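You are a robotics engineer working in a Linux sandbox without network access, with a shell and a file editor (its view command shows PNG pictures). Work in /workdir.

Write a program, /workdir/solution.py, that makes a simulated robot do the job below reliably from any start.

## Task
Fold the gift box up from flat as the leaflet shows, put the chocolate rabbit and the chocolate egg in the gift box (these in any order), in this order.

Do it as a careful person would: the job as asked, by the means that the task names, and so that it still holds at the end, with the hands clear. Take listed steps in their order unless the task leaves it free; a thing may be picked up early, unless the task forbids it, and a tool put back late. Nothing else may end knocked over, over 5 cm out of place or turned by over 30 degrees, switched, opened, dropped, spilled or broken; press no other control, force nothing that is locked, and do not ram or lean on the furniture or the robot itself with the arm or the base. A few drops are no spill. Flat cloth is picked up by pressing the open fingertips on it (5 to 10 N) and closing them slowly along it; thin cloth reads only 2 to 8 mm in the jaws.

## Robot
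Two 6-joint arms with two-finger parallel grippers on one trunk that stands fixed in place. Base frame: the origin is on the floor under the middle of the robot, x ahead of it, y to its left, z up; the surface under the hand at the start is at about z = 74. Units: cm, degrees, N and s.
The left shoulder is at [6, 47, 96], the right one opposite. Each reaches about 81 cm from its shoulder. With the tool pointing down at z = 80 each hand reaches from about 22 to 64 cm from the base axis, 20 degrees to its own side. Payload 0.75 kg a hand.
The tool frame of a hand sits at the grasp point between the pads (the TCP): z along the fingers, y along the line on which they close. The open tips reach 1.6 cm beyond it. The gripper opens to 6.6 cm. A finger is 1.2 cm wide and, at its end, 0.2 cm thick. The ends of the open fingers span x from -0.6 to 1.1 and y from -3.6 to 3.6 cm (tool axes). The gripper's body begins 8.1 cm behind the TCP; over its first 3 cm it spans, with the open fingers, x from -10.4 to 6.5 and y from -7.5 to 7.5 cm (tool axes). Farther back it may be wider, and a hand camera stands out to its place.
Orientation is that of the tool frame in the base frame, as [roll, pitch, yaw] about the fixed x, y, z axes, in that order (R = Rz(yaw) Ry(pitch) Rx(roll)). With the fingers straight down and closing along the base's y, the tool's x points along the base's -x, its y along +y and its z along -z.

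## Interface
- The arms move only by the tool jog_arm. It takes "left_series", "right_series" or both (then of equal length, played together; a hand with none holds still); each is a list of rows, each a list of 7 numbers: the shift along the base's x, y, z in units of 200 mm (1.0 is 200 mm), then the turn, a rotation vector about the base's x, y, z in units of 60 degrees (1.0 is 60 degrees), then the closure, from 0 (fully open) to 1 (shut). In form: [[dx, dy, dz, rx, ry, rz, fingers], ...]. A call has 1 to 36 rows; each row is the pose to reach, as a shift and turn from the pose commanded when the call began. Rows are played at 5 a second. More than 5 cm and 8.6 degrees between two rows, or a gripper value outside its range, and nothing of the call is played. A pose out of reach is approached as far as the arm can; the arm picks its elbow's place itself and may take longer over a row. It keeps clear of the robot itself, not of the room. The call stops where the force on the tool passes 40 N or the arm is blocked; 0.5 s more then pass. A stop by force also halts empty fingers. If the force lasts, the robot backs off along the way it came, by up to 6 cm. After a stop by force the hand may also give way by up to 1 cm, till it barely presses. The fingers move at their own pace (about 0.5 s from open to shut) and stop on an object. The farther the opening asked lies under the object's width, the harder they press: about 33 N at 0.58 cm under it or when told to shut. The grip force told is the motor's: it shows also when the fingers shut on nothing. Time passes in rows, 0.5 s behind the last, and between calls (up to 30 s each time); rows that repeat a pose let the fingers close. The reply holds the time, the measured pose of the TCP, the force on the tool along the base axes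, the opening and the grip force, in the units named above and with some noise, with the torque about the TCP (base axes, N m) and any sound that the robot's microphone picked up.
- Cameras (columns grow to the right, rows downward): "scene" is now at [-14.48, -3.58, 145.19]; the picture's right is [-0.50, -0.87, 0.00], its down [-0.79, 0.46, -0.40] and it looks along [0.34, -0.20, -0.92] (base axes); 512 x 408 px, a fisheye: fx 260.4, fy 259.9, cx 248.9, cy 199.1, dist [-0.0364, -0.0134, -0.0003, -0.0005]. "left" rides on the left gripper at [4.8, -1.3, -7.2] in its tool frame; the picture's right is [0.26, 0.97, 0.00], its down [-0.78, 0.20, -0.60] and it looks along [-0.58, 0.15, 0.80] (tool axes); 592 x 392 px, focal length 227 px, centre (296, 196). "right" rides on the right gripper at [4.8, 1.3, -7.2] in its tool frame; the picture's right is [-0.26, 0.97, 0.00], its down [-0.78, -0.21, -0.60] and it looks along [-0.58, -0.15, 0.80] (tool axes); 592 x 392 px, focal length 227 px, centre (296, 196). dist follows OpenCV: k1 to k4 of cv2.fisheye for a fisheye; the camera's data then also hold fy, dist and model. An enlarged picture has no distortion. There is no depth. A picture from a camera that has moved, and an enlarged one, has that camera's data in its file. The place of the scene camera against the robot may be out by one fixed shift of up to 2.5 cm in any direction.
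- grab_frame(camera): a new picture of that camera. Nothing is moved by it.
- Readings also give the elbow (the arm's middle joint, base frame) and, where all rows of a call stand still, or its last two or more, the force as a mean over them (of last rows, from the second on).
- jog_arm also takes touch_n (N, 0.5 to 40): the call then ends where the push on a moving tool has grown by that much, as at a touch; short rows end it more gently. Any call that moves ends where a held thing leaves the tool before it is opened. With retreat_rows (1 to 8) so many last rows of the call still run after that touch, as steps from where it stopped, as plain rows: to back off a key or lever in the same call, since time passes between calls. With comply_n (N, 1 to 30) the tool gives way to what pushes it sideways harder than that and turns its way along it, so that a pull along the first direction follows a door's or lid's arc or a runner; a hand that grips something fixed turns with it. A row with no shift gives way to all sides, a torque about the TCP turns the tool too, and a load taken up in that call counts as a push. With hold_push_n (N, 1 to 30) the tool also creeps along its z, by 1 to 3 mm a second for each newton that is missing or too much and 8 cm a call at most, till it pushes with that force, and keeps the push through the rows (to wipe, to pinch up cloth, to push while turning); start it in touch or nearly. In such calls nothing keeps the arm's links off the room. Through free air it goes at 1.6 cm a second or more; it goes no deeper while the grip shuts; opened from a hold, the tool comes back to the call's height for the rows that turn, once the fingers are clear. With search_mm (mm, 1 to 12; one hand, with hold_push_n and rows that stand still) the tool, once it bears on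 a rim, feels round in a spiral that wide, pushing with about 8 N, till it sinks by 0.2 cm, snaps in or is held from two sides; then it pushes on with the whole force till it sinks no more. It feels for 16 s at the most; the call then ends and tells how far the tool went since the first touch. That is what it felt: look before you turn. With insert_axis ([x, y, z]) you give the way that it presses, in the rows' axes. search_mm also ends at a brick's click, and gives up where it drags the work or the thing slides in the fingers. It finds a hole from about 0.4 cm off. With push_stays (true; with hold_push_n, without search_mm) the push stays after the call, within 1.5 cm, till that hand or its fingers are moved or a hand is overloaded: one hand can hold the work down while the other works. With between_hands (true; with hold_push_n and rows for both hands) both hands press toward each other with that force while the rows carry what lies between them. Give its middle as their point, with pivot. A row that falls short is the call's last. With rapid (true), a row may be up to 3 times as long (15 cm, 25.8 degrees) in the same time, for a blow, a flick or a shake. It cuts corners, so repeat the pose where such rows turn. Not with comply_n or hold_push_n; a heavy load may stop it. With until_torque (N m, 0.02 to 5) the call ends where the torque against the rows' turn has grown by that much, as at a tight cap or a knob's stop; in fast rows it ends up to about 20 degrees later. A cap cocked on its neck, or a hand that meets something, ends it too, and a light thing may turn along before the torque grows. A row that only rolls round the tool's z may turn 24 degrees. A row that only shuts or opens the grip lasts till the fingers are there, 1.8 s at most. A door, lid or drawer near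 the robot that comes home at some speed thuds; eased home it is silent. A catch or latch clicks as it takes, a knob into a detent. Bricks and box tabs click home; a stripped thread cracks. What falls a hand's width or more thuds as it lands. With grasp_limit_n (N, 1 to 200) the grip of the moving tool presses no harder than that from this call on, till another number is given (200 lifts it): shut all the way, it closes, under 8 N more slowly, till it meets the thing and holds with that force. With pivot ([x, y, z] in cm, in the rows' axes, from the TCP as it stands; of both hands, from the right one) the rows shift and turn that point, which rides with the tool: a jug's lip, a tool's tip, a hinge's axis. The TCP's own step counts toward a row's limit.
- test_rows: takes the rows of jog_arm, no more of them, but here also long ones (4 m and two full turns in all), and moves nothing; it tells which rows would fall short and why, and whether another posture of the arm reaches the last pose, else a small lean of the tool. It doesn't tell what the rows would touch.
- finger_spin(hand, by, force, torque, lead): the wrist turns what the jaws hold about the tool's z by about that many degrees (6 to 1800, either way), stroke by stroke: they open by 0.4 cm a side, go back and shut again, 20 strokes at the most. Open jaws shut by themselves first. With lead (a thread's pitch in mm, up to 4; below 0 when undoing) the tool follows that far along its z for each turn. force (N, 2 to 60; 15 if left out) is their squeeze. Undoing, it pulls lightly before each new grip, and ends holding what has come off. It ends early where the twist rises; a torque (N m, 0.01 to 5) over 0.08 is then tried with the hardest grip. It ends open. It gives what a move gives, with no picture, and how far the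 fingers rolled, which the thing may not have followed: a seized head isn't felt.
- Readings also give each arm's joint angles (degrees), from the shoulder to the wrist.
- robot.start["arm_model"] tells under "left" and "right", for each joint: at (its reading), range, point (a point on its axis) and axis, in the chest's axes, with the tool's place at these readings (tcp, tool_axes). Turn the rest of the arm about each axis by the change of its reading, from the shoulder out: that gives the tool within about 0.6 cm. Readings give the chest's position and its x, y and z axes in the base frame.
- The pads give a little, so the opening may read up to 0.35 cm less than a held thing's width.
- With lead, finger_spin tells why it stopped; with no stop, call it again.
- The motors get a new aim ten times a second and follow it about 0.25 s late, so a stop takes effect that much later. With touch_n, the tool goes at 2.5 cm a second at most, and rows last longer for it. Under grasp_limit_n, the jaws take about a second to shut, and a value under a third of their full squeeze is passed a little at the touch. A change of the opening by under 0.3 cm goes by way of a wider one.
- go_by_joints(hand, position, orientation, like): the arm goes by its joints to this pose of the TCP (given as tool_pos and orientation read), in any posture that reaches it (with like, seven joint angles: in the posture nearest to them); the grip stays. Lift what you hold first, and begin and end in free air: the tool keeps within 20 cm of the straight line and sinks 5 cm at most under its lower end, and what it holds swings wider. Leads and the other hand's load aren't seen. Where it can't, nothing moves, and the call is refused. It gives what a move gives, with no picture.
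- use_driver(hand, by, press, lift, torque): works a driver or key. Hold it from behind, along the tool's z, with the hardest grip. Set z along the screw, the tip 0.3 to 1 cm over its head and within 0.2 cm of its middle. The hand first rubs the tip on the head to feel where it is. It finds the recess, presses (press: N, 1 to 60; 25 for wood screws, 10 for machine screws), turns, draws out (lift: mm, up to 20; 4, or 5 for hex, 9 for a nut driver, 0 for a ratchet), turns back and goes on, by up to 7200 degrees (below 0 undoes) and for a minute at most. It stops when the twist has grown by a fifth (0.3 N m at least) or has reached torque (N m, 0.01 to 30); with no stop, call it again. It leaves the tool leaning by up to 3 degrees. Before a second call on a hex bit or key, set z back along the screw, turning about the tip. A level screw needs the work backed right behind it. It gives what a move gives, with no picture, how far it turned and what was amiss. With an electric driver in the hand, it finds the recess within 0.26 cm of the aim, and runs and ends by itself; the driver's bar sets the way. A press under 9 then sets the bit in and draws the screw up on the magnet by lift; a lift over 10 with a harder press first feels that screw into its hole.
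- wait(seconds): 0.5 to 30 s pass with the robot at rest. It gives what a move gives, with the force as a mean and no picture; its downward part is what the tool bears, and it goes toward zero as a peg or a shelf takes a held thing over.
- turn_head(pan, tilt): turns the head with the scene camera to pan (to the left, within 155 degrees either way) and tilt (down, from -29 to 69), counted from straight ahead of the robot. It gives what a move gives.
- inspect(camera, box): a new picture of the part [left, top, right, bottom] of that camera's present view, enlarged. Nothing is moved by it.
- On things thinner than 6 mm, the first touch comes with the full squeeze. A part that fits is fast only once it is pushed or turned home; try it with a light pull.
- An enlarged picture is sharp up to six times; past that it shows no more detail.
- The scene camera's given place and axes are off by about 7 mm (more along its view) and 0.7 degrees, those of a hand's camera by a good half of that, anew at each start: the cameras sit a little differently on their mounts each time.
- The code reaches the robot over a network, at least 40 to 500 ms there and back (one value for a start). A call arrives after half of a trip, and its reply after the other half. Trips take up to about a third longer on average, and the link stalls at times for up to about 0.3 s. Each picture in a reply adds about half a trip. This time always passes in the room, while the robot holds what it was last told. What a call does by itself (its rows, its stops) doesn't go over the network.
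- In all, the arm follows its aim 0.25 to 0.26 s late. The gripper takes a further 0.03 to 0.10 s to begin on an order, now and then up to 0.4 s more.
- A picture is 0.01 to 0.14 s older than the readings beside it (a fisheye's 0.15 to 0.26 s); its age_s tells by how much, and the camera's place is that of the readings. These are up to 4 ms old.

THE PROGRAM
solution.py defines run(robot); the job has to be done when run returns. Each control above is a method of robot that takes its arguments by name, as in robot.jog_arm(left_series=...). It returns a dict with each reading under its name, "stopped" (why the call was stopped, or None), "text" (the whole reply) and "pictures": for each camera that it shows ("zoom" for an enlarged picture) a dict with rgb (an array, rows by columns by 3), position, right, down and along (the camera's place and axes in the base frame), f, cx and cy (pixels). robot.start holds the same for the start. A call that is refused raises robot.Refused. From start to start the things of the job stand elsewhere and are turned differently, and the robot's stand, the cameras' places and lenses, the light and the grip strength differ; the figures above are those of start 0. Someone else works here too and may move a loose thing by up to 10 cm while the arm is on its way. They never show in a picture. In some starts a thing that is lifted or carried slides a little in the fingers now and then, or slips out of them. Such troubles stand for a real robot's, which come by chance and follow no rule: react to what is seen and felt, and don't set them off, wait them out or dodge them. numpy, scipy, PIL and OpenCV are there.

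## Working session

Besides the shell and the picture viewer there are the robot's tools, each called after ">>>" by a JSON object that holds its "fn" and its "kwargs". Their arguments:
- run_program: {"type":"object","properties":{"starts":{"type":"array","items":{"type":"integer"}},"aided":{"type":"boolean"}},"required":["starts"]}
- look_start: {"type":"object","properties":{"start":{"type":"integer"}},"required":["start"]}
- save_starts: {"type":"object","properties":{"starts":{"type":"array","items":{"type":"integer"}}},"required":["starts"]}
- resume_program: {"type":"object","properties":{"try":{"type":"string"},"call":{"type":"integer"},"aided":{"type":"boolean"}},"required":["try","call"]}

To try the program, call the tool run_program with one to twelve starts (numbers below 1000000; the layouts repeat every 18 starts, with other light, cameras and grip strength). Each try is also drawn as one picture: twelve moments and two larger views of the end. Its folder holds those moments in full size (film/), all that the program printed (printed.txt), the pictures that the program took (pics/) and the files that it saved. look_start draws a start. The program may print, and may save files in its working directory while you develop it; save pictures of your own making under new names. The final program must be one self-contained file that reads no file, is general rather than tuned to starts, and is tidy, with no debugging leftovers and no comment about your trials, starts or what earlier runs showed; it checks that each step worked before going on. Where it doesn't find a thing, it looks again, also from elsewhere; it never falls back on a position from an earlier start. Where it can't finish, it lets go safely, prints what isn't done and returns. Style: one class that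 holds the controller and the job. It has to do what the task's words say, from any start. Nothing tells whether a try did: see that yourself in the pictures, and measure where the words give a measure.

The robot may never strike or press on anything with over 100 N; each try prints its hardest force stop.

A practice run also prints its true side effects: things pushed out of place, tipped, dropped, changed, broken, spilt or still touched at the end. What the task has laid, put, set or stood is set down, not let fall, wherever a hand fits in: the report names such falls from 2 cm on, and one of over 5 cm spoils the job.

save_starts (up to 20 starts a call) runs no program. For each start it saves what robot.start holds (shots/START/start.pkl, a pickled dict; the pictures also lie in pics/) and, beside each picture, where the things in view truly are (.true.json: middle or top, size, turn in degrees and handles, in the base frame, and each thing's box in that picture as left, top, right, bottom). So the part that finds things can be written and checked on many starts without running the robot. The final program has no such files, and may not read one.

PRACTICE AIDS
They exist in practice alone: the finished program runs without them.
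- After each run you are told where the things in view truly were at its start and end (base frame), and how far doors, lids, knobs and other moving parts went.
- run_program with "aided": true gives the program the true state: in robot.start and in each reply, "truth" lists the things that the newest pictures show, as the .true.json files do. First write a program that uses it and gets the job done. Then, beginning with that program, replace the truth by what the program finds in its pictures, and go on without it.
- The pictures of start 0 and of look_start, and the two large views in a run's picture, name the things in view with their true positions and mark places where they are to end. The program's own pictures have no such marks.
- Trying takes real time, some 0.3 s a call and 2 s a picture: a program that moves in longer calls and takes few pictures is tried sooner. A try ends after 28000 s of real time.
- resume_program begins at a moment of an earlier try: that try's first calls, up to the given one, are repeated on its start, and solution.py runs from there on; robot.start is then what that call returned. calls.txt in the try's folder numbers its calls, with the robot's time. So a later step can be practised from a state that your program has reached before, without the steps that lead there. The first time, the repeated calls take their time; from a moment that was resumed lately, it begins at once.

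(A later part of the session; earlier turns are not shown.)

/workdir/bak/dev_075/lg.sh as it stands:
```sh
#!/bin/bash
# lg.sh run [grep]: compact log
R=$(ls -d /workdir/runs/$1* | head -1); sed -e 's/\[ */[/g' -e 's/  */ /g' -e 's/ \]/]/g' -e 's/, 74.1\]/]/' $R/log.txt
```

```bash
cd /workdir; cat dev/p4_fold.py
```

```text
    # ------------------------------------------------------------ folding

    def drag(self, x, y, yaw):
        """Slide the blank to a place with a fingertip on each end wall or, once that is up, on the floor."""
        middle, yaw = np.array([x - 0.5 * (self.middle[0] > x + 0.5), y, TABLE]), yaw + 0.05 * (yaw - self.yaw)
        count = int(max(np.linalg.norm(middle - self.middle), abs(yaw - self.yaw) / 5)) + 2
        poses = list(zip(np.linspace(self.middle, middle, count), np.linspace(self.yaw, yaw, count)))
        tracks, axes = {}, {}
        for k, hand in self.hands.items():
            if self.folds["end", k] > 30:
                grips = [(0, 3.8, oriented(-X * k * 26, 90 * k + self.yaw))]
            elif self.folds["flap", k] > 55:
                grips = [(0, 11.7, oriented(0 * X, 90 * k + self.yaw))]
            else:
                offsets = (0,) if self.folds["wall", LEFT] > 45 else (0, 2.5, -2.5, 4.5, -4.5)
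                grips = [(across, 11.7, oriented(-X * k * 20, spin * k)) for spin, across in product((0, 90), offsets)]
            options = [([point + turn(Z * angle) @ [across, along * k, CARD] for point, angle in poses], grip)
                       for across, along, grip in grips]
            tracks[k], axes[k] = max(options, key=lambda option: min(
                1.5, *(self.clearance(k, option[0][end], option[1], 0) for end in (0, -1))))
            hand.point = TIP
        self.drive({k: [(tracks[k][0] + 12 * Z, axes[k], 0), (tracks[k][0] + 7 * Z,)] for k in SIDES}, degrees=7)
        self.drive({k: [(tracks[k][0] + 1.2 * Z,)] for k in SIDES}, free=True)
        self.confirm_box()
        self.drive({k: [(tracks[k][0],)] for k in SIDES}, step=0.5)
        self.touch(SIDES, CARD)
        # A shoulder that rises on the way takes some of the push off the fingertip.
        rising = {k: self.joints_for(k, tracks[k][-1] - axes[k] @ TIP, axes[k])[0][1] < hand.q[1]
                  for k, hand in self.hands.items()}
        self.drive({k: [(None,)] * 2 for k in SIDES}, {k: -10 * Z for k in SIDES}, loading=True)
        self.drive({k: [(np.r_[point[:2], self.aim(k)[2]],) for point in tracks[k][1:]] for k in SIDES},
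                   {k: [-(16 if rising[k] else 9) * Z] for k in SIDES}, dwell=2)
        self.middle, self.yaw = middle, yaw

    def crease(self, k):
        """Pin the other long wall and tip the blank up by the edge of this one, which loosens the crease there."""
        def arc(angle):
            return -HALF_WIDTH + 16.95 * cos(angle), 0.8, table + 16.95 * sin(angle)

        def along(angle):
            return -9 * cos(angle - 6), 0, -9 * sin(angle - 6)

        self.line_up(k, self.best_attitude(k, (8.8, 0.8, 1), [(lean, 25, -90) for lean in (10, 8, 6)], OPEN))
        self.hands[k].point = (0.6, OPEN / 2, 1.6)
        self.work(k, (12.1, 2.8, 8), (11.9, 0.8, 1.5), free=True)
        self.hold(-k, 7.3, 0.8, self.best_attitude(
            -k, (7.3, 0.8, CARD), [(lean, *HOLDING[1:]) for lean in range(0, -13, -3)], 0))
        table = self.feel_table(k, 11.8, 0.8)
        self.work(k, arc(0), push=[(-1, 0, 0), (-2, 0, 0), (-4, 0, -1)], step=0.35)
        self.work(k, *[arc(0)] * 4, push=(-9, 0, -1), brace=(-2.7, 0, -17))
        for angles in ((1, 2, 3.5, 5, 7, 9), (11, 13.5, 16, 18.5, 21), (24, 27, 30, 33, 36, 36)):
            self.work(k, *map(arc, angles), push=along(angles[-1]), step=1)
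        self.work(k, *map(arc, (32, 28, 24, 20)), push=(-3, 0, 0), step=2)
        self.work(k, (12.1, 0.8, 4), push=(0, 0, 0), brace=(0, 0, -10), step=1)

    def raise_wall(self, k):
        """Get a fingertip under the loosened long wall and lay it far over, so that it stays upright."""
        def edge(angle, under):
            return 6 + WALL * cos(angle), 3, WALL * sin(angle) - under

        def face(angle, radius=4.0):
            return (HALF_WIDTH + radius * cos(angle) + 0.2 * sin(angle), 3,
                    0.15 + radius * sin(angle) - 0.2 * cos(angle))

        self.line_up(k, self.best_attitude(k, (8.8, 3, 1), [(lean, 28, -90) for lean in (11, 9, 7)], OPEN))
        self.hands[k].point = (0.6, OPEN / 2, 1.6)
        self.work(k, (12, 5, 8), (12, 3, 1.5), free=True)
        self.hold(-k, 0.7, 1.5)
        table = self.feel_table(k, 12, 3)
        self.work(k, (11.8, 3, table + 0.05), (10.8, 3, table + 0.05), push=[(0, 0, 0)], step=0.6)
        self.work(k, edge(15, 0.85), edge(20, 0.9), push=(-6, 0, 1), brace=(-2, 0, -17), step=0.7)
        self.work(k, *map(edge, (30, 40, 50, 60, 70), (1.0, 1.1, 1.2, 1.4, 1.5)), push=(-4, 0, 0), step=0.7)
        self.work(k, *map(face, (90, 100, 110, 120, 130, 138), (3.2, 3.5, 3.8, 4, 4, 4)), push=(-3, 0, -3.5), step=0.7)
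        self.work(k, face(150), push=(-4.5, 0, -7), step=0.2, dwell=2)
        self.call("wait", seconds=10)
        self.folds["wall", k] = 90
        self.work(k, *map(face, range(130, 79, -10)), (9, 3, 3.5), push=(0, 0, 0), brace=(0, 0, -10), step=1)
        self.work(k, (9, 5, 8))

    def fold_ears(self, k, angle):
        """Take the ears of this end between the jaws and sweep them in, so far that they stay at 30 or 90 degrees."""
        def at(x, y, z, lean=0, opening=3.6):
            return x * side, y, z, (lean * side, 15, 90), opening

        sweep, back = [(6.3, 12.9, 14), (4.2, 12.2, 14), (3.2, 11.1, 10)], [(5.6, 12.5)]
        if angle == 90:
            sweep += [(2.9, 10.3, 8), (2.9, 8, 0), (4, 6.3, -6), (5.1, 5.8, -8)]
            back = [(4, 6.5), (2.9, 8.5), (2.9, 12.5)]
        self.line_up(k, (0, 15, 90), 5)
        self.hold(-k, 0, 3)
        for side in (k, -k):
            if self.folds["ear", k, side] >= angle / 1.5:
                continue
            self.hands[k].point = (0, -1.8 * side, 1.6)
            start = 8 - 3.8 * np.tan(np.radians(np.clip(self.folds["ear", k, side], -20, 35)))
            self.work(k, at(start, 12.7, 8, 0, 5), at(start, 12.7, 1.4, 0, 5), free=True)
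            for x, y, lean in sweep[int(start < 6.5):]:
                self.work(k, at(x, y, 1.4, lean), step=1, degrees=3, dwell=1)
            self.call("wait", seconds=1)
            self.folds["ear", k, side] = angle
            self.work(k, *(at(x, y, 1.6) for x, y in back), at(*back[-1], 8), step=1.5)

    def bend_flap(self, k):
        """Lift the box by its near wall to get a fingertip under the end flap, and bend that up.

        The ears, turned in a little, keep the end wall flat meanwhile, so that the crease next to it gives.
        """
        def edge(angle):
            return -k, TOP_HINGE - 0.4 + 5.2 * cos(angle), table - 1 + 5.2 * sin(angle)

        wall = 6.4 * k, -2
        self.line_up(k, (0, 20, 0))
        self.hands[k].point = (0.25, k * OPEN / 2, 1.6)
        self.work(k, (-k, 20.6, 9), (-k, 20.6, 1.5), free=True)
        table = self.feel_table(k, -k, 20.5)
        self.work(-k, (*wall, 9, HOLDING, 4), (*wall, 6), free=True)
        self.confirm_box()
        self.work(-k, (*wall, 2.6), free=True)
        self.set_jaws(-k, 0, rows=4, grasp_limit_n=200)
        if self.width(-k) < 0.08:
            raise RuntimeError("the fingers have missed the near wall")
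        self.work(-k, (*wall, 4.8), step=0.5, dwell=2)
        self.work(k, (-k, 20.3, table + 0.1), (-k, 18.7, table + 0.15), push=[(0, 0, 0)], step=0.5)
        self.work(-k, (*wall, 2.6), push=(0, 0, -10), step=0.5, dwell=2)
        for angles in ((14, 20), (26, 32), (38, 44), (50, 56)):
            self.work(k, *map(edge, angles), push=[(0, -7 * cos(a - 20), -7 * sin(a - 20)) for a in angles], dwell=1)
        self.work(k, (-k, 15.6, table + 3.3), (-k, 14.5, table + 3.2), push=(0, -3.5, -1), step=0.3, dwell=1)
        self.call("wait", seconds=10)
        self.work(k, (-k, 15.4, 2.9), (-k, 17, 2.3), (-k, 20, 2), (-k, 21, 4), push=(0, 0, 0), brace=(0, 0, 0), step=1)
        self.set_jaws(-k, 3, rows=4)

    def right_walls(self, k):
        """Push both long walls in, and then the ears of this end, until they stand straight."""
        self.line_up(k, (0, 15, 90), 4.5)
        self.hold(-k, 0, 3)
        for side in SIDES:
            self.hands[k].point = (0, -2.25 * side, 1.6)
            self.work(k, (9.8 * side, 4, 8), (9.8 * side, 4, 3.5))
            self.work(k, (6.4 * side, 4, 3.5), step=1, dwell=1)
            self.work(k, (8.5 * side, 4, 3.5), (8.5 * side, 4, 8))
        self.hands[k].point = TIP
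        self.work(k, (0, 12.3, 7.5, (0, 10, 90), OPEN), (0, 12.3, 3), free=True)
        self.work(k, (0, 9.0, 3), step=0.7, dwell=1)
        self.work(k, (0, 11.5, 3), (0, 11.5, 8))

    def curl_flap(self, k):
        """Get a fingertip under the bent flap and lay it far over, so that it stays upright."""
        def at(lean, *places):
            return [(0, y, z, (0, lean, 0)) for y, z in places]

        def face(*angles):
            return [(TOP_HINGE + 3.1 * cos(a) + 0.15 * sin(a), 0.15 + 3.1 * sin(a) - 0.15 * cos(a)) for a in angles]

        self.line_up(k, (0, 14, 0))
        self.hands[k].point = (0.25, k * OPEN / 2, 1.6)
        self.work(k, (0, 20, 9), (0, 19.6, 1.3), free=True)
        self.hold(-k, 0, 3.3)
        self.work(k, *at(14, (18, 1.3), (17.2, 1.8)), push=(0, -1, 0), step=0.6)
        self.work(k, *at(14, (16.2, 2.3)), push=(0, -2, 0), step=0.6)
        self.work(k, *at(14, (15.3, 2.7)), push=(0, -3, 0), step=0.6)
        self.work(k, *at(14, (14.3, 2.9)), push=(0, -3, 0), step=0.6)
        self.work(k, *at(15, *face(105, 120)), push=(0, -2, -2), step=0.7, dwell=2)
        self.work(k, *at(22, *face(135)), push=(0, -2, -3), step=0.7, dwell=2)
        self.work(k, *at(22, *face(145, 155)), push=(0, -1.5, -4), step=0.7, dwell=2)
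        self.call("wait", seconds=8)
        self.work(k, *at(22, *face(135, 120, 105, 90), (16, 3.5)), push=(0, 0, 0), step=1)

    def lift_end(self, k):
        """Grip the curled panel and lift the end wall by it, which loosens the wall's crease."""
        def at(angle):
            lean = -angle / 2
            return (0, HALF_LENGTH + WALL * cos(angle) + 2.05 * sin(lean),
                    0.15 + WALL * sin(angle) + 2.05 * cos(lean), (0, lean, 0))

        self.work(k, (0, TOP_HINGE, 7, UPRIGHT, 4), (0, TOP_HINGE, 5))
        self.work(k, (0, TOP_HINGE, 2.2, UPRIGHT), free=True)
        self.set_jaws(k, 0, rows=4, grasp_limit_n=200)
        self.folds["end", k] = 20
        self.work(k, *map(at, (8, 16, 24, 32, 40)), push=(0, -1, 3), step=1, dwell=10)
        self.work(k, at(32), at(24), push=(0, 0, 0), step=1)
        self.set_jaws(k, 5.3)

    def roll_end(self, k):
        """Raise the end wall with the outer finger and hold it there, while the inner one rolls the flap in."""
        def outer(y, z, lean=38, opening=OPEN):
            return 0, y - opening / 2 * cos(lean), z + opening / 2 * sin(lean), (0, lean, 0), opening

        def face(angle, radius):
            return outer(HALF_LENGTH + radius * cos(angle) + 0.2 * sin(angle),
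                         0.15 + radius * sin(angle) - 0.2 * cos(angle))

        if self.folds["end", k] < 32:
            self.work(k, outer(15.5, 4, 10), outer(15.8, 2))
            self.work(k, outer(15.5, 0.5), free=True)
            self.work(k, outer(13.2, 0.5), outer(12.4, 1.5), push=(0, -2, 1), step=0.7)
        else:
            self.work(k, outer(15, 7), outer(14.2, 2), free=True)
        self.work(k, *map(face, (40, 50, 60, 70, 78), (3.5, 3.6, 3.7, 3.8, 3.9)), push=(0, -3, 0), step=0.7, dwell=1)
        self.work(k, outer(9.35, 4.1), push=(0, -4, 0), step=0.3, dwell=3)
        self.work(k, *(outer(9.35, 4.1, 38 - 1.25 * i, OPEN - 0.41 * i) for i in range(1, 9)), step=0.15, dwell=1)
        opening = self.hands[k].opening
        self.work(k, *(outer(9.35, 4.2, lean, opening) for lean in (21, 14)), push=(0, -3.5, -1.5), degrees=2.5, dwell=1)
        self.work(k, *(outer(9.35, 4.1, lean, opening) for lean in (7, 0)), push=(0, -3, -3.5), degrees=2.5, dwell=1)
        self.work(k, outer(9.35, 3, 0, opening), push=(0, -2, -4), step=0.25, dwell=1)
        self.work(k, outer(9.35, 2, 0, opening), push=(0, -1.5, -3.5), step=0.25, dwell=1)
        self.work(k, outer(9.35, 1.8, 0, 2.9), outer(9.35, 1.6, 0, 2.5), push=(0, -1, -2), step=0.12, dwell=1)
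        self.work(k, outer(9.35, 1.5, 0, 2.1), outer(9.35, 1.5, 0, 1.7), push=(0, -1, -1), step=0.12, dwell=1)

    def latch(self, k):
        """Pinch the double wall at its foot and ease the pinch while drawing it down: its tabs click into the slots."""
        for _ in range(3):
            self.work(k, (0, 8.95, 1.5, UPRIGHT, 0), push=(0, 0, 0), step=0.15, dwell=5, grasp_limit_n=200)
            for height, squeeze, press in ((1.1, 9, 9), (0.8, 5, 7), (0.6, 3, 4)):
                self.work(k, (0, 8.95, height), push=[(0, 0, -press)], step=0.08, dwell=3, grasp_limit_n=squeeze)
            self.set_jaws(k, 2.6, grasp_limit_n=200)
            if self.clicks[k]:
                break
            self.work(k, (0, 8.5, 2.2), (0, 8.5, 1.5), push=[(0, 0, 0)], free=True)
        self.work(k, (0, 9, 8.5), push=[(0, 0, 0)])

    def bring_box(self, place):
        """Have the box lie at a place: within its margins of a pose (x, y, yaw)."""
        def there(tried):
            return np.all(np.abs(np.r_[self.middle[:2], self.yaw] - place.pose) < place.margins * (1 + 0.15 * tried))

        self.until(there, lambda: self.drag(*place.pose), self.look, tries=6)

    def wall_place(self, near):
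        """Where to work on the near or the far long wall, with room between deck, table edge and leaflet."""
        def leaflet_foot(*offsets):
            return next((x for x in np.arange(40, 70, 0.25)
                         if self.leaflet_gap([[x, WORK_Y + y, TABLE] for y in offsets]) < 0), 70)

        if near:
            least = max(35.3, self.table_edge + 12.3)
            most = np.clip(leaflet_foot(0) - 12, least + 1, least + 2.2)
        else:
            most = max(np.clip(leaflet_foot(-3, 3, 9) - 15.4, 32.3, 35.3), self.table_edge + 10.3)
            least = max(most - 2.3, 31, self.table_edge + 8.3)
        yaw = np.clip(self.leaflet[1], -8, 8) if leaflet_foot(-15, 0, 15) < most + 17 else 0
        return SimpleNamespace(pose=((least + most) / 2, WORK_Y + 2.5 * bool(self.table_edge), yaw),
                               margins=np.array([(most - least) / 2, 2.5, 4]))

    def end_place(self, *margins):
        """Where to work on the ends."""
        return SimpleNamespace(pose=(max(35.8, self.table_edge + 8), 1, 0), margins=np.array(margins))
```

```bash
cd /workdir; cat dev/p5_job.py; cat dev/wrap.py; cat dev/e14.py; cat dev/brief.py; cat dev/lg.sh dev/lc.sh dev/ed.py
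```

```text
    # ------------------------------------------------------------ the chocolates

    def sight(self, picture, name):
        """Note where a picture shows a chocolate on the table; gives it, or None."""
        for thing in find_chocolates(picture, self.middle):
            if thing.name == name and self.leaflet_gap([[*thing.place, TABLE]]) > 1:
                self.things[name] = thing
                return thing
        return None

    def find(self, name):
        """Look for a chocolate where it last was, then all over the mat, then through the hands' cameras."""
        self.stand_aside()
        views = [(self.things[name].place, (13, 13))] if name in self.things else []
        for middle, reach in views + [((42, y), (24, 26)) for y in (25, -25, 0)]:
            if self.sight(self.zoom(middle, reach), name):
                return self.things[name]
        for k in SIDES:
            for x, y in ((36, 38), (40, 22), (40, 6), (30, 6)):
                view = np.array([x, k * y, TABLE + 16]), oriented(-X * k * RESTING[1], 0), OPEN
                if self.clearance(k, *view) < 1:
                    continue
                self.drive({k: [view]}, step=3.5)
                if self.sight(self.hand_picture(k), name):
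                    self.stand_aside()
                    return self.things[name]
            self.stand_aside()
        raise RuntimeError(f"the {name} is nowhere to be seen")

    def obstacles(self, name):
        """Balls on the edges of the box and in the other chocolate."""
        edges = np.vstack([np.linspace(corners, np.roll(corners, 1, 0), 12).reshape(-1, 3)
                           for _, corners in panels(self.folds)])
        edges = self.middle + edges[edges[:, 2] > 1.5] @ turn(Z * self.yaw).T
        others = [placed_balls(thing)[0] for other, thing in self.things.items() if other != name]
        return np.vstack([np.c_[edges, np.full(len(edges), CARD / 2)], *others])

    def plan_grasp(self, thing, place, yaw):
        """How to take a chocolate to a place, gripped along a yaw there (if any), with room and the least lean."""
        balls, grip = placed_balls(thing)
        around, head = self.obstacles(thing.name), balls[balls[:, 2] > grip[2] + 3]
        near_side = 1 if thing.place[1] + place[1] > 2 * self.middle[1] else -1
        turns = [0] if yaw is None else (yaw - thing.yaw) % 180 - np.array([0, 180])
        best = None
        for lean in (0, 10, 20, 30):
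            for k, heading, spin in product(SIDES, range(0, 360 if lean else 1, 45),
                                            (thing.yaw + 90) % 180 - np.array([0, 180])):
                axes = oriented(turn(Z * heading) @ X * lean, spin)
                point = np.r_[grip[:2], max(grip[2], TABLE + 1.2 + OPEN / 2 * abs(axes[2, 1]))]
                tips = axes @ np.subtract(TIP, PADS)
                room = min(self.clearance(k, point + tips, axes, OPEN, around),
                           self.clearance(k, point + tips + 9 * Z, axes, OPEN),
                           hand_gap(point - axes @ PADS, axes, 5, head) + 1)
                for angle in turns if room > -1 else ():
                    if max(abs(spin), abs(spin + angle)) > 155:
                        continue
                    there = self.clearance(k, np.r_[place, point[2] + CARD] + turn(Z * angle) @ tips,
                                           turn(Z * angle) @ axes, 5.6, around)
                    score = min(room, there + 0.5, 1) - lean / 30 - (abs(spin) + abs(angle)) / 900 + 0.3 * k * near_side
                    if min(room, there) > -1 and (best is None or score > best.score):
                        best = SimpleNamespace(k=k, point=point, axes=axes, turn=angle, room=min(room, there), score=score)
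            if best and best.score > 0.95 - lean / 30:
                break
        return best

    def pick(self, name, place, yaw):
        """Grip a chocolate, after a close look from above it; gives the grasp."""
        thing = self.things[name]
        for _ in range(4):
            grasp = self.plan_grasp(thing, place, yaw)
            if grasp is None:
                raise RuntimeError(f"no hand has room to take the {name}")
            k = self.worker = grasp.k
            self.hands[k].point = PADS
            balls = placed_balls(thing)[0]
            hover = np.r_[grasp.point[:2], max((balls[:, 2] + balls[:, 3]).max() + 3, TABLE + 8.5)]
            turning = [np.clip(hover[0], 32, 42), hover[1], TABLE + 18]
            self.drive({k: [(turning, grasp.axes, OPEN), (np.r_[hover[:2], TABLE + 14],), (hover,)]},
                       step=3.5, degrees=7, free=True)
            seen = self.sight(self.hand_picture(k), name)
            if seen and np.linalg.norm(seen.place - thing.place) < 2 and abs(sin(seen.yaw - thing.yaw)) < sin(25):
                break
            self.stand_aside()
            thing = seen or self.find(name)
        else:
            raise RuntimeError(f"the {name} is not where it seemed to be")
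        change = (seen.yaw - thing.yaw + 90) % 180 - 90
        grasp.axes, grasp.turn = turn(Z * change) @ grasp.axes, grasp.turn - change
        grasp.point[:2] = seen.place
        self.drive({k: [(np.r_[seen.place, hover[2] - 1.5], grasp.axes)]}, step=1, free=True)
        self.drive({k: [(grasp.point + 0.5 * Z,)]}, step=1.2, dwell=2)
        if self.tip(k)[2] > grasp.point[2] + 1.5:
            raise RuntimeError(f"the fingers do not get down beside the {name}")
        self.drive({k: [(grasp.point,)]}, step=0.3, free=True)
        self.set_jaws(k, 0, rows=8, grasp_limit_n=GENTLE)
        if self.width(k) < 3.5:
            raise RuntimeError(f"the fingers have missed the {name}")
        return grasp

    def carry(self, name, grasp, place):
        """Carry a gripped chocolate to above a place: low over the table, and higher only over what is in the way."""
        k, around = grasp.k, self.obstacles(name)
        line = np.linspace(grasp.point[:2], place, int(np.linalg.norm(place - grasp.point[:2]) / 2) + 2)
        apart = np.linalg.norm(line[:, None] - around[:, :2], axis=2) - around[:, 3]
        lifts = 1.5 + (around[:, 2] + around[:, 3] - TABLE - 2 * (apart - 6).clip(0)).max(1, initial=0)
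        roomy = [x > DECK + 12 and self.leaflet_gap([[x + 12, y, TABLE + 10]]) > 0 for x, y in line[1:-1]]
        parts = np.cumsum([0, *roomy, 1]) / (sum(roomy) + 1)
        self.carrying = True
        self.drive({k: [(grasp.point + lifts[0] * Z,)]}, step=1, dwell=1)
        self.drive({k: [(np.r_[point, grasp.point[2] + lift], turn(Z * grasp.turn * part) @ grasp.axes)
                        for point, lift, part in zip(line, lifts, parts)]}, free=True)

    def put(self, name, grasp, place, floor):
        """Set the carried chocolate down on a floor of that height and draw the hand off it."""
        k, point = grasp.k, np.r_[place, grasp.point[2] + floor]
        self.drive({k: [(np.r_[place, self.aim(k)[2]],), (point + Z,)]}, step=1.2, free=True)
        if self.width(k) < 3.5:
            raise RuntimeError(f"the {name} has slipped out of the fingers")
        self.drive({k: [(point - 0.25 * Z,)]}, step=0.3, dwell=2)
        self.carrying = False
        self.set_jaws(k, min(OPEN, self.width(k) + 1.4), rows=6)
        self.things[name].place = place
        self.drive({k: [(point + 10 * Z,)]}, step=1.5, grasp_limit_n=200)

    def in_the_way(self, name, place):
        """Whether a chocolate at a place would be touched as the blank is brought in and folded."""
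        margin, work = ((4.5, (18, 28)), (9, (24, 36)))[name == "rabbit"]
        for part in np.linspace(0, 1, 5):
            middle = self.middle[:2] + part * ([WORK_X, WORK_Y] - self.middle[:2])
            own = np.abs((place - middle) @ turn(Z * self.yaw * (1 - part))[:2, :2])
            if np.linalg.norm((own - [HALF_WIDTH + WALL, FLAP_EDGE]).clip(0)) < margin:
                return True
        return bool(np.all(np.abs(place - [WORK_X - 1.5, WORK_Y - 2]) < work))

    def park(self, name):
        """Stand a chocolate at the nearest place that is out of the way."""
        thing, other = self.find(name), self.obstacles(name)[:, :2]
        places = [place for place in map(np.array, product(np.arange(36.0, 47, 2), np.arange(-46.0, 47)))
                  if not any(self.in_the_way(name, place + [0, y]) for y in (-2.5, 2.5))
                  and np.linalg.norm(other - place, axis=1).min(initial=np.inf) > 10]
        if not places:
            raise RuntimeError(f"there is no place for the {name} to wait")
        place = min(places, key=lambda place: np.linalg.norm(place - thing.place))
        grasp = self.pick(name, place, None)
        self.carry(name, grasp, place)
        self.put(name, grasp, place, 0)

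    def in_the_box(self, name):
        return bool(np.all(np.abs(self.own(LEFT, np.r_[self.things[name].place, TABLE])[:2]) < (4.3, 6.8)))

    def stow(self, name):
        """Set a chocolate into the end of the box that is farther from the other one."""
        def berth():
            return self.spot(end, 0, 4 - overhang, 0)[:2]

        other = next(thing for other, thing in self.things.items() if other != name)
        end, overhang = max(SIDES, key=lambda k: np.linalg.norm(self.spot(k, 0, 4, 0)[:2] - other.place)), 0
        grasp, yaw = self.pick(name, berth(), self.yaw), self.yaw
        balls, grip = placed_balls(self.things[name])
        along = (balls[:, :3] - grip) @ turn(Z * grasp.turn).T @ self.own_axes(end)[:, 1]
        overhang = ((along + balls[:, 3]).max() + (along - balls[:, 3]).min()) / 2
        self.glance()
        self.carry(name, grasp, berth())
        if self.glance():
            self.drive({grasp.k: [(np.r_[berth(), self.aim(grasp.k)[2]],
                                   turn(Z * (self.yaw - yaw)) @ self.hands[grasp.k].axes)]}, free=True)
        self.put(name, grasp, berth(), CARD)

    # ------------------------------------------------------------ the job

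    def until(self, done, step, look, tries=4):
        """Repeat a step until a look shows that it has worked; done is told how often it has been tried."""
        for tried in range(tries + 1):
            if done(tried):
                return
            if tried == tries:
                raise RuntimeError(f"it did not work in {tries} tries")
            try:
                step()
            except RuntimeError as trouble:
                print(f"trying again: {trouble}")
                self.back_off()
            look()

    def look(self):
        """Measure where the box lies and how its panels stand."""
        self.stand_by()
        self.locate_box()
        near_wall = self.folds["wall", RIGHT]
        self.folds = measure_folds(self.picture, self.middle, self.yaw, self.folds)
        if self.middle[0] < 34 and near_wall < 36:  # the deck hides its edge
            self.folds["wall", RIGHT] = near_wall

    def clear_space(self):
        """Move the chocolates that are in the way of the folding."""
        picture = self.zoom((42, 0), (20, 44))
        for name in CHOCOLATES:
            self.sight(picture, name)
            if self.in_the_way(name, self.things[name].place):
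                self.until(lambda _: not self.in_the_way(name, self.things[name].place),
                           lambda: self.park(name), lambda: self.find(name))
                self.stand_by()
                self.locate_box()

    def fold(self, angle, wanted, place, *steps):
        """Bring the box to a place and fold on it until a picture shows the wanted angle, or nearly so on repeats."""
        def attempt():
            self.clear_space()
            self.bring_box(place)
            for step in steps:
                step()

        self.until(lambda tried: angle() >= wanted * (1 - 0.03 * tried), attempt, self.look, tries=5)

    def fold_walls(self):
        far, near = self.wall_place(False), self.wall_place(True)
        self.fold(lambda: self.folds["wall", RIGHT], 8, far,
                  lambda: self.crease(LEFT), self.look, lambda: self.bring_box(near))
        self.fold(lambda: self.folds["wall", LEFT], 7, near, lambda: self.crease(RIGHT))
        self.fold(lambda: self.folds["wall", RIGHT], 86, near, lambda: self.raise_wall(RIGHT))
        self.fold(lambda: self.folds["wall", LEFT], 86, far, lambda: self.raise_wall(LEFT))

    def fold_corners(self):
        def ears(k):
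            return min(self.folds["ear", k, side] for side in SIDES)

        place = self.end_place(1.2, 1.7, 4)
        for k in SIDES:
            self.fold(lambda: ears(k), 15, place, lambda: self.fold_ears(k, 30))
            self.fold(lambda: self.folds["flap", k], 25, place, lambda: self.bend_flap(k))
        for k in SIDES:
            self.fold(lambda: ears(k), 60, place, lambda: self.fold_ears(k, 90))
        self.fold(lambda: min(self.folds["wall", k] for k in SIDES), 82, self.end_place(2.5, 4, 9),
                  lambda: self.right_walls(RIGHT))

    def fold_end(self, k):
        def roll():
            self.line_up(k, UPRIGHT)
            self.hold(-k, 0, 3.3)
            if self.folds["end", k] < 12:
                self.lift_end(k)
            self.roll_end(k)
            self.latch(k)

        def latched_angle():
            return self.folds["end", k] if self.clicks[k] and self.folds["flap", k] >= 100 else 0

        place = self.end_place(2.5, 4, 9)
        self.fold(lambda: self.folds["flap", k], 70, place, lambda: self.curl_flap(k))
        self.fold(latched_angle, 75, place, roll)

    def put_in(self, name):
        def look():
            self.find(name)
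            self.spot_box(self.middle)

        look()
        self.until(lambda _: self.in_the_box(name), lambda: self.stow(name), look, tries=6)

    def find_all(self):
        for name in CHOCOLATES:
            self.find(name)
        self.table_edge = find_table_edge(self.zoom((30, 0), (12, 44)))
        self.locate_box()

    def job(self):
        steps = [("find the box", self.survey),
                 ("set the hands by the box", self.calibrate),
                 ("find the chocolates", self.find_all),
                 ("raise the long walls", self.fold_walls),
                 ("fold the ears in", self.fold_corners),
                 ("fold and latch the left end", lambda: self.fold_end(LEFT)),
                 ("fold and latch the right end", lambda: self.fold_end(RIGHT)),
                 ("put the egg into the box", lambda: self.put_in("egg")),
                 ("put the rabbit into the box", lambda: self.put_in("rabbit"))]
        for _ in range(3):
            try:
                while steps:
                    steps[0][1]()
                    steps.pop(0)
                print("Done: the box is folded and latched, and both chocolates are in it.")
                return
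            except RuntimeError as trouble:
                print(f"Could not {steps[0][0]}: {trouble}.")
                self.back_off()
        print(f"Not done: {'; '.join(what for what, _ in steps)}.")


import pickle, glob, traceback, time
np.set_printoptions(precision=1, suppress=True, linewidth=200)
def hands_gap(a,b):
    if np.linalg.norm(a[0]-b[0])>40: return 20.
    def boxes(o):
        w=o/2; B=[(-2.6,2.6,-7.6,7.6,-11.5,-7.0),(-10.6,-2.6,-2.3,2.3,-13,-8),(2.6,6.5,-2.6,2.6,-8.8,-5.8),(-2.8,2.8,-3,3,-22,-11)]
        for z0,z1,a,t in((-7,-3,1.7,2.8),(-3,-0.7,1.3,1.9),(-0.7,1.6,0.9,1.0)): B+=[(-a,a,w,w+t,z0,z1),(-a,a,-w-t,-w,z0,z1)]
        return np.array(B).reshape(-1,3,2)
    best=99
    for u,v in((a,b),(b,a)):
        Q=((hand_shape(u[2])@u[1].T+u[0]-v[0])@v[1])[:,None,:]; B=boxes(v[2])
        d=np.maximum(B[:,:,0]-Q,Q-B[:,:,1]); best=min(best,(np.linalg.norm(np.maximum(d,0),axis=2)+np.minimum(d.max(2),0)).min())
    return best
class Dev(GiftBoxRobot):
    def __init__(s,robot,resume=None):
        d=dict(log=open('log.txt','w'),n=0,states={},shots=[],last={},tag='',truth={})
        if resume:
            run,n=resume; st=pickle.load(open(sorted(glob.glob(f'/workdir/runs/{run}*'))[0]+'/states.pkl','rb'))
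            s.__dict__.update(pickle.loads(st[max(k for k in st if k<=n)])); s.__dict__.update(d); s.robot=robot; s.n=n; s.reading={**s.reading,**robot.start}
            s.states={k:v for k,v in st.items() if k<=n}
            if s.scene is not None: s.scene['rgb']=np.zeros((408,512,3),np.uint8)
        else: s.__dict__.update(d); GiftBoxRobot.__init__(s,robot)
    def say(s,*a): print(*a,file=s.log); s.log.flush()
    def snap(s):
        d={k:v for k,v in s.__dict__.items() if k not in('log','states','shots','robot','picture')}
        d['reading']={k:v for k,v in s.reading.items() if k not in('pictures','truth')}; d['picture']=None
        if s.scene is not None: d['scene']={k:v for k,v in s.scene.items() if k!='rgb'}
        s.states[s.n]=pickle.dumps(d)
    def save(s):
        pickle.dump(s.states,open('states.pkl','wb')); pickle.dump(s.shots,open('shots.pkl','wb'))
    def call(s,c,**a):
        s.n+=1; r=GiftBoxRobot.call(s,c,**a)
        for t in r.get('truth',[]): s.truth[t['name']]=t
        if r['stopped']: s.say('   STOP',r['stopped'][:150])
        for l in r['text'].split('\n'):
            if 'short' in l or l.startswith('heard'): s.say('   ',l[:170])
        return r
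    def keep(s,p,kind):
        q=dict(p); q['rgb']=cv2.imencode('.png',p['rgb'])[1]
        s.shots.append(dict(n=s.n,tag=s.tag,kind=kind,pic=q,truth=dict(s.truth),middle=s.middle,yaw=s.yaw,poses={k:s.read_pose(k) for k in SIDES})); s.snap(); return p
    def zoom(s,m,r): return s.keep(GiftBoxRobot.zoom(s,m,r),'zoom')
    def hand_picture(s,k): return s.keep(GiftBoxRobot.hand_picture(s,k),NAMES[k])
    def changes(s):
        o=''
        for n,t in sorted(s.truth.items()):
            if 'now' in t and n.startswith('gift'):
                if abs(t['now']-s.last.get(n,0))>1.5: o+=' '+''.join(w[0] for w in n.split()[2:]).upper()+f"={t['now']:.0f}"; s.last[n]=t['now']
            elif n in('gift box','chocolate rabbit','chocolate egg'):
                v=np.r_[t['centre'],t['yaw']/8,t['tilt']/8]
                if np.abs(v-s.last.get(n,0)).max()>0.25: o+=f" {n.split()[1]}={t['centre']}{t['yaw']:.0f},{t['tilt']}"; s.last[n]=v
        return o
    def play(s,series,**o):
        if len(series)==2 or True:
            n=len(next(iter(series.values()))); P={k:series.get(k,[(*s.hands[k].sent,s.hands[k].opening)]*n) for k in SIDES}
            g=min(hands_gap(P[1][i],P[-1][i]) for i in range(0,n,2))
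            if g<-0.1: s.say('   gap %.1f'%g)
        GiftBoxRobot.play(s,series,**o)
    def drive(s,ways,*a,**o):
        try: GiftBoxRobot.drive(s,ways,*a,**o)
        finally:
            t=f'#{s.n}'
            for k in ways: t+=f" {NAMES[k][0]}{s.own(k,s.tip(k))} e{(s.tip(k)-s.aim(k))@s.own_axes(k)} F{np.linalg.norm(s.reading[NAMES[k]+'_wrist_force']):.0f} w{s.width(k):.1f}"
            s.say(t+s.changes()); s.snap()
    def glance(s):
        m=s.middle; far=GiftBoxRobot.glance(s); t=s.truth.get('gift box'); s.snap()
        s.say(f'#{s.n} glance',*(('none',) if m is s.middle else (s.middle[:2]-m[:2],)),*(('err',s.middle[:2]-t['centre'][:2]) if t else ()),'FAR' if far else ''); return far
    def look(s):
        GiftBoxRobot.look(s); s.say('   folds',' '.join(f'{n[0][0]}{v}' for n,v in s.folds.items())); s.snap()
    def sight(s,p,name):
        t=GiftBoxRobot.sight(s,p,name); T=s.truth.get('chocolate '+name)
        s.say(f'#{s.n} {name}',*((f'r{t.rest}',t.place,f'y{t.yaw%360:.0f} m{t.misfit:.2f}') if t else ('unseen',)),*(('true',T['centre'][:2],T['yaw']) if T else ())); s.snap(); return t
    def plan_grasp(s,*a):
        g=GiftBoxRobot.plan_grasp(s,*a); s.say('   grasp',*((g.k,tilt_and_spin(g.axes)[0][:2],'spin %.0f'%tilt_and_spin(g.axes)[1],'turn %.0f room %.1f'%(g.turn,g.room)) if g else ('none',))); return g
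    def locate_box(s):
        r=GiftBoxRobot.locate_box(s); t=s.truth.get('gift box'); s.snap()
        s.say(f'#{s.n} look',s.middle[:2],'%.1f scale %.3f'%(s.yaw,r),*(('err',s.middle[:2]-t['centre'][:2],'%.1f'%((s.yaw-t['yaw'])%180-90)) if t else ()),s.changes()); return r
def traced(name):
    f=getattr(GiftBoxRobot,name)
    def g(s,*a,**k):
        b=[x for x in a if isinstance(x,(str,int,list,tuple))]; s.tag=f'{name}{b}'; s.say(f'== {s.tag} #{s.n}'); s.snap()
        try: return f(s,*a,**k)
        except RuntimeError as e: s.say('ERR',name,e); raise
        finally: s.save()
    setattr(Dev,name,g)
for name in 'survey calibrate drag crease raise_wall loosen_flap bend_flap fold_ears right_walls curl_flap lift_end brace_walls roll_end latch seat pick put park stow back_off'.split():
    if hasattr(GiftBoxRobot,name): traced(name)
def run(robot):
    s=Dev(robot)
    try: s.job()
    finally: s.save()
import sys,re,glob
# one line per step: the range and final value of each hinge that changed, stops and clicks
for R in sorted(glob.glob('/workdir/runs/'+sys.argv[1]+'*')):
    print('##',R.split('/')[-1]); out=[]; cur=None
    for l in open(R+'/log.txt'):
        l=re.sub(r'\s+',' ',l.strip()).replace('[ ','[')
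        if l.startswith('=='): cur=[l[3:],{},[]]; out.append(cur); continue
        if cur is None: continue
        for k,v in re.findall(r'\b([A-Z]{2,3})=(-?\d+)',l): cur[1].setdefault(k,[]).append(int(v))
        if re.match(r'STOP|ERR|gap|heard|cal|A,C|note',l): cur[2].append(l[:110].replace('heard','').replace('stopped in ',''))
        m=re.search(r'(rabbit|egg)=\S+ \S+ \S+',l)
        if m: cur[1][m.group(1)]=m.group(0)
        m=re.search(r'look.*err (\[.*?\] \S+)',l)
        if m: cur[1]['err']='e'+m.group(1)
    for n,d,x in out:
        print(n,*[v if isinstance(v,str) else f"{k}={str(max(v))+'>' if max(v)>v[-1]+3 else ''}{v[-1]}" for k,v in d.items()],*dict.fromkeys(x))
#!/bin/bash
# lg.sh run [grep]: compact log
R=/workdir/runs/$1; [ -d $R ] || R=$(ls -d /workdir/runs/$1* | head -1); sed -e 's/\[ */[/g' -e 's/  */ /g' -e 's/ \]/]/g' -e 's/, 74.1\]/]/' $R/log.txt
#!/bin/bash
# lc.sh run from-pattern: only lines with changes
/workdir/dev/lg.sh $1 | awk "/$2/{f=1} f" | grep -vE "^#[0-9]+( [lr]\[[^]]*\] e\[[^]]*\] F[0-9]+ w[0-9.]+)+ ?$" | sed -e 's/stopped in //' -e 's/; the commanded.*//' | cut -c1-130
def sub(p,*pairs):
    p='/workdir/dev/'+p; t=open(p).read()
    for a,b in zip(pairs[::2],pairs[1::2]):
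        assert t.count(a)==1,(a,t.count(a)); t=t.replace(a,b)
    open(p,'w').write(t)
def put(p,name,text):
    """replace a method or function by name (text includes its def line)"""
    import re
    p='/workdir/dev/'+p; t=open(p).read(); m=re.search(r'^( *)def '+name+r'\(',t,re.M); ind=m.group(1)
    e=re.search(r'\n\n+(?= {0,%d}[^ \n])'%len(ind),t[m.start():]); end=m.start()+e.start() if e else len(t.rstrip())
    open(p,'w').write(t[:m.start()]+text.strip('\n')+t[end:])
```

```bash
cd /workdir; ls runs | tail -8; dev/lg.sh 091_start2 | awk '/== stow/{f=1} f' | cut -c1-170 | head -60
```

```text
089_start2
090_start2
091_start12
091_start13
091_start16
091_start2
091_start6
091_start9
== stow['egg'] #521
== pick['egg'] #521
 grasp -1 [0. -0.] spin 30 turn 58 room 0.7
#522 r[4.2 37.4 8.4] e[0.1 -0.1 -0.1] F8 w6.6
#523 egg r0 [31.3 -37.6] y118 m0.05 true [31.7, -37.2] -152.0
#524 r[3.9 38.1 6.8] e[0.1 0.1 -0.2] F7 w6.6
#525 r[3.9 38.1 1.8] e[0. 0.2 -0.] F8 w6.6
#526 r[3.9 38.2 1.4] e[0.1 0.2 0.1] F17 w6.6
#527 r[3.6 38.6 1.4] e[-0.2 0.7 0.1] F20 w5.3 egg=[32.0, -37.8, 75.5]-152,0
#528 glance [-0. -0.] err [-0. -0.4] 
#529 r[3.7 38. 3.2] e[-0.1 0. 0.4] F4 w4.0 egg=[31.9, -37.5, 75.5]-152,0
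#530 r[-0.2 3.7 8.1] e[-0.2 -0.1 0.1] F23 w0.0 egg=[34.3, -18.1, 75.5]-117,0
#531 glance [0. -0.] err [-0. -0.4] 
== put['egg'] #531
#532 r[-0.1 3.8 2.7] e[-0.1 -0. 0.1] F5 w0.0
ERR put the egg has slipped out of the fingers
ERR stow the egg has slipped out of the fingers
== back_off[] #532
#533 r[-0. 3.9 2.5] e[-0. 0.1 -0.1] F9 w1.5
#534 r[-0.1 3.7 10.2] e[-0.1 -0.1 0.2] F10 w1.5
#535 l[-3.8 38.7 27.7] e[-0.1 0. 0.7] F6 w1.5
#536 l[-3.8 38.7 27.7] e[-0.1 0. 0.7] F6 w1.5
#537 r[-0.2 3.6 10.4] e[-0.2 -0.2 0.4] F15 w3.0
#538 r[-0.2 3.6 10.5] e[-0.2 -0.2 0.5] F10 w3.0
#539 l[-3.6 38.6 27.6] e[0.1 -0.1 0.6] F12 w3.0
#540 l[-3.6 38.6 27.6] e[0.1 -0. 0.6] F11 w3.0
#541 r[-0. 3.9 13.8] e[-0. 0.1 -0.2] F9 w3.0
#542 l[-3.7 38.7 27.3] e[0. 0. 0.3] F8 w3.0 r[2.4 39.4 26.9] e[0.1 0.1 -0.1] F12 w3.0
#543 egg unseen true [34.3, -18.1] -117.0
#544 egg unseen true [34.3, -18.1] -117.0
#545 egg r0 [33.8 -18.1] y149 m0.04 true [34.3, -18.1] -117.0
== stow['egg'] #546
== pick['egg'] #546
 grasp -1 [0. -0.] spin 59 turn 29 room 0.7
#547 r[2. 18.4 8.1] e[0.2 0. -0.4] F6 w6.6
#548 egg r0 [34.3 -18.9] y153 m0.03 true [34.3, -18.1] -117.0
#549 r[1.4 19.4 6.7] e[0.1 0.2 -0.3] F6 w6.6
#550 r[1.2 19.5 1.6] e[-0.1 0.2 -0.2] F5 w6.6
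#551 r[1.2 19.5 1.4] e[-0.1 0.3 0.1] F13 w6.6
#552 r[0.8 19.6 1.3] e[-0.5 0.4 0.] F16 w4.5 egg=[34.9, -18.3, 75.5]-116,0
#553 glance [-0. -0.] err [-0. -0.4] 
#554 r[1.1 19.2 2.7] e[-0.2 -0. -0.1] F11 w4.4 egg=[34.6, -17.9, 76.9]-116,0
#555 r[0. 3.8 7.8] e[0. -0. -0.1] F24 w4.4 egg=[35.5, -2.4, 82.2]-90,0
#556 glance [-0. -0.] err [-0. -0.5] 
== put['egg'] #556
#557 r[0. 3.8 2.5] e[0. -0. -0.1] F6 w4.4 egg=[35.6, -2.3, 76.8]-90,0
#558 r[0. 3.8 1.5] e[0. 0. 0.2] F14 w4.4 egg=[35.5, -2.4, 75.8]-90,0
#559 r[0. 3.6 1.5] e[0. -0.2 0.1] F9 w5.8 egg=[35.9, -2.2, 75.8]-90,0 box=[36.4, 0.9]89,0
#560 r[-0. 3.6 11.7] e[-0. -0.2 0.1] F9 w5.8
#561 r[0. 3.6 14.1] e[0. -0.2 0.1] F9 w5.8
#562 l[-3.6 38.7 27.3] e[-0. 0. 0.3] F2 w3.0 r[2.3 39. 27.3] e[-0. -0.3 0.3] F14 w5.8
#563 egg r0 [35.6 -2.3] y178 m0.11 true [35.9, -2.2] -90.0
#565 l[-4.1 38.5 27.3] e[-0. 0. 0.3] F1 w3.0 r[2.8 39.4 27.3] e[0.1 -0.1 0.3] F10 w5.8
#566 rabbit r0 [46.7 41.6] y331 m0.09 true [46.7, 42.5] -29.0
== stow['rabbit'] #567
== pick['rabbit'] #567
 grasp 1 [0. -0.] spin 61 turn 28 room 1.1
#568 l[9.4 41.4 10.] e[-0.2 0.1 -0.8] F6 w6.6
#569 rabbit r0 [46.3 41.1] y329 m0.11 true [46.7, 42.5] -29.0
#570 l[9.2 40.8 9.1] e[0. -0.1 -0.3] F8 w6.6
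```

```bash
cd /workdir; dev/lg.sh 091_start16 | awk '/== drag/{f=1} f' | cut -c1-190 | head -50
```

```text
== drag[] #53
#54 l[-0.1 11.8 7.2] e[-0.1 0.1 -0.1] F4 w0.0 r[0.1 11.7 7.3] e[0.1 -0. -0.] F7 w0.0
#55 l[-0.2 11.7 1.4] e[-0.2 -0. -0.1] F7 w0.0 r[0.1 11.8 1.4] e[0.1 0.1 -0.1] F7 w0.0
#56 glance [-0. 0.] err [-0.3 0.3] 
#57 l[0.1 11.6 0.6] e[0.1 -0.1 0.3] F19 w0.0 r[0.2 12. 0.2] e[0.2 0.3 -0.1] F17 w0.0
#58 l[0.1 11.6 0.5] e[0.1 -0.1 0.2] F15 w0.0 r[0.2 11.9 0.2] e[0.2 0.2 -0.1] F15 w0.0
#59 l[0.1 11.6 0.4] e[0.1 -0.1 0.] F18 w0.0 r[0.2 11.9 0.4] e[0.2 0.2 -0.] F19 w0.0
 STOP stopped in row 7 (right hand): the force on the tool passed its limit at 40 N (the readings are from after the stop); the commanded pose is now the me
#60 l[-2.7 14.8 0.7] e[0. 0. 0.] F12 w0.0 r[-5.1 7.1 0.5] e[0. 0. 0.] F7 w0.0 box=[33.1, 2.7, 74.2]-94,0
ERR drag stopped in row 7 (right hand): the force on the tool passed its limit at 40 N (the readings are from after the stop); the commanded pose is now the measured one
== back_off[] #60
#61 l[-2.5 14.6 0.8] e[0.2 -0.2 0.1] F7 w1.5
#62 l[-2.6 14.5 10.2] e[0.1 -0.2 0.2] F10 w1.5
#63 r[-5. 7. 0.7] e[0.1 -0.1 0.2] F3 w1.5 box=[33.1, 2.2, 74.2]-94,0
#64 r[-4.8 7.4 10.1] e[0.2 0.2 0.1] F9 w1.5
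#65 l[-2.3 14.6 10.3] e[0.3 -0.1 0.3] F15 w3.0
#66 l[-2.3 14.7 10.3] e[0.3 -0.1 0.3] F13 w3.0
#67 r[-5. 7. 10.5] e[0.1 -0.2 0.5] F8 w3.0
#68 r[-5.1 6.9 10.5] e[0. -0.2 0.5] F8 w3.0
#69 l[-4.2 25.8 13.7] e[-0.3 0.1 -0.3] F14 w3.0 r[-12.4 13.2 13.4] e[0.1 0.2 -0.6] F15 w3.0
#71 look [32.6 2.3] -3.8 scale 0.999 err [-0.4 0.2] 0.2 
 folds w1 w0 e0 e0 f0 f0 e0 e15 e15 e0
== drag[] #71
#72 l[-0.3 12. 6.8] e[-0.3 0.3 -0.5] F6 w0.0 r[0.1 11.9 6.9] e[0.1 0.2 -0.4] F7 w0.0
#73 l[-0.4 12.1 0.8] e[-0.4 0.4 -0.7] F6 w0.0 r[0.2 12. 1.] e[0.2 0.3 -0.5] F5 w0.0
#74 glance [-0. -0.] err [-0.4 0.2] 
#75 l[-0.2 11.8 0.4] e[-0.2 0.1 0.1] F24 w0.0 r[0.2 12. 0.4] e[0.2 0.3 0.1] F27 w0.0
#76 l[-0.1 11.8 0.4] e[-0.1 0. 0.1] F21 w0.0 r[0.1 11.9 0.3] e[0.2 0.2 0.] F21 w0.0
#77 l[-0.1 11.8 0.4] e[-0.2 0.1 -0.] F22 w0.0 r[0.1 11.9 0.4] e[0.2 0.2 -0.] F26 w0.0
 STOP stopped in row 5 (right hand): the force on the tool passed its limit at 40 N (the readings are from after the stop); the commanded pose is now the me
#78 l[-0.8 13.5 0.4] e[0. 0. 0.] F7 w0.0 r[-3. 9.6 0.5] e[0. 0. 0.] F10 w0.0 box=[34.4, 3.8]-85,0
ERR drag stopped in row 5 (right hand): the force on the tool passed its limit at 40 N (the readings are from after the stop); the commanded pose is now the measured one
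== back_off[] #78
#79 l[-0.8 13.1 0.8] e[0. -0.4 0.4] F7 w1.4
#80 l[-0.8 13.3 10.4] e[0.1 -0.2 0.4] F9 w1.5
#81 r[-2.9 9.5 0.7] e[0.1 -0. 0.2] F4 w1.4 box=[34.5, 3.5, 74.2]-85,0
#82 r[-2.9 9.8 10.1] e[0.1 0.2 0.1] F9 w1.5
#83 l[-0.5 13.2 10.6] e[0.3 -0.3 0.6] F11 w3.0
#84 l[-0.5 13.2 10.6] e[0.3 -0.2 0.6] F10 w3.0
#85 r[-3.1 9.6 10.4] e[-0.1 -0. 0.4] F8 w3.0
#86 r[-3.1 9.5 10.5] e[-0.1 -0. 0.5] F7 w3.0
#87 l[2.1 23.2 13.6] e[-0.3 0.3 -0.4] F14 w3.0 r[-5.1 19.1 13.8] e[0. 0.1 -0.2] F16 w3.0
#88 look [34.1 3.6] 4.6 scale 0.999 err [-0.4 0.2] -0.4 
 folds w1 w1 e0 e0 f0 f0 e0 e15 e15 e0
== crease[1] #88
#89 l[-0.1 15.3 10.4] e[-0.1 0.3 -0.6] F12 w6.6 r[-0. 11.1 10.6] e[-0. 0.1 -0.4] F16 w0.0
#90 glance [-0. -0.] err [-0.4 0.2] 
#91 l[11.8 1. 1.] e[-0.1 0.2 -0.5] F17 w6.6
#92 r[7.4 1. 1.2] e[0.1 0.2 -0.3] F8 w0.0
#93 r[7.4 0.9 0.7] e[0.1 0.1 0.2] F20 w0.0
```

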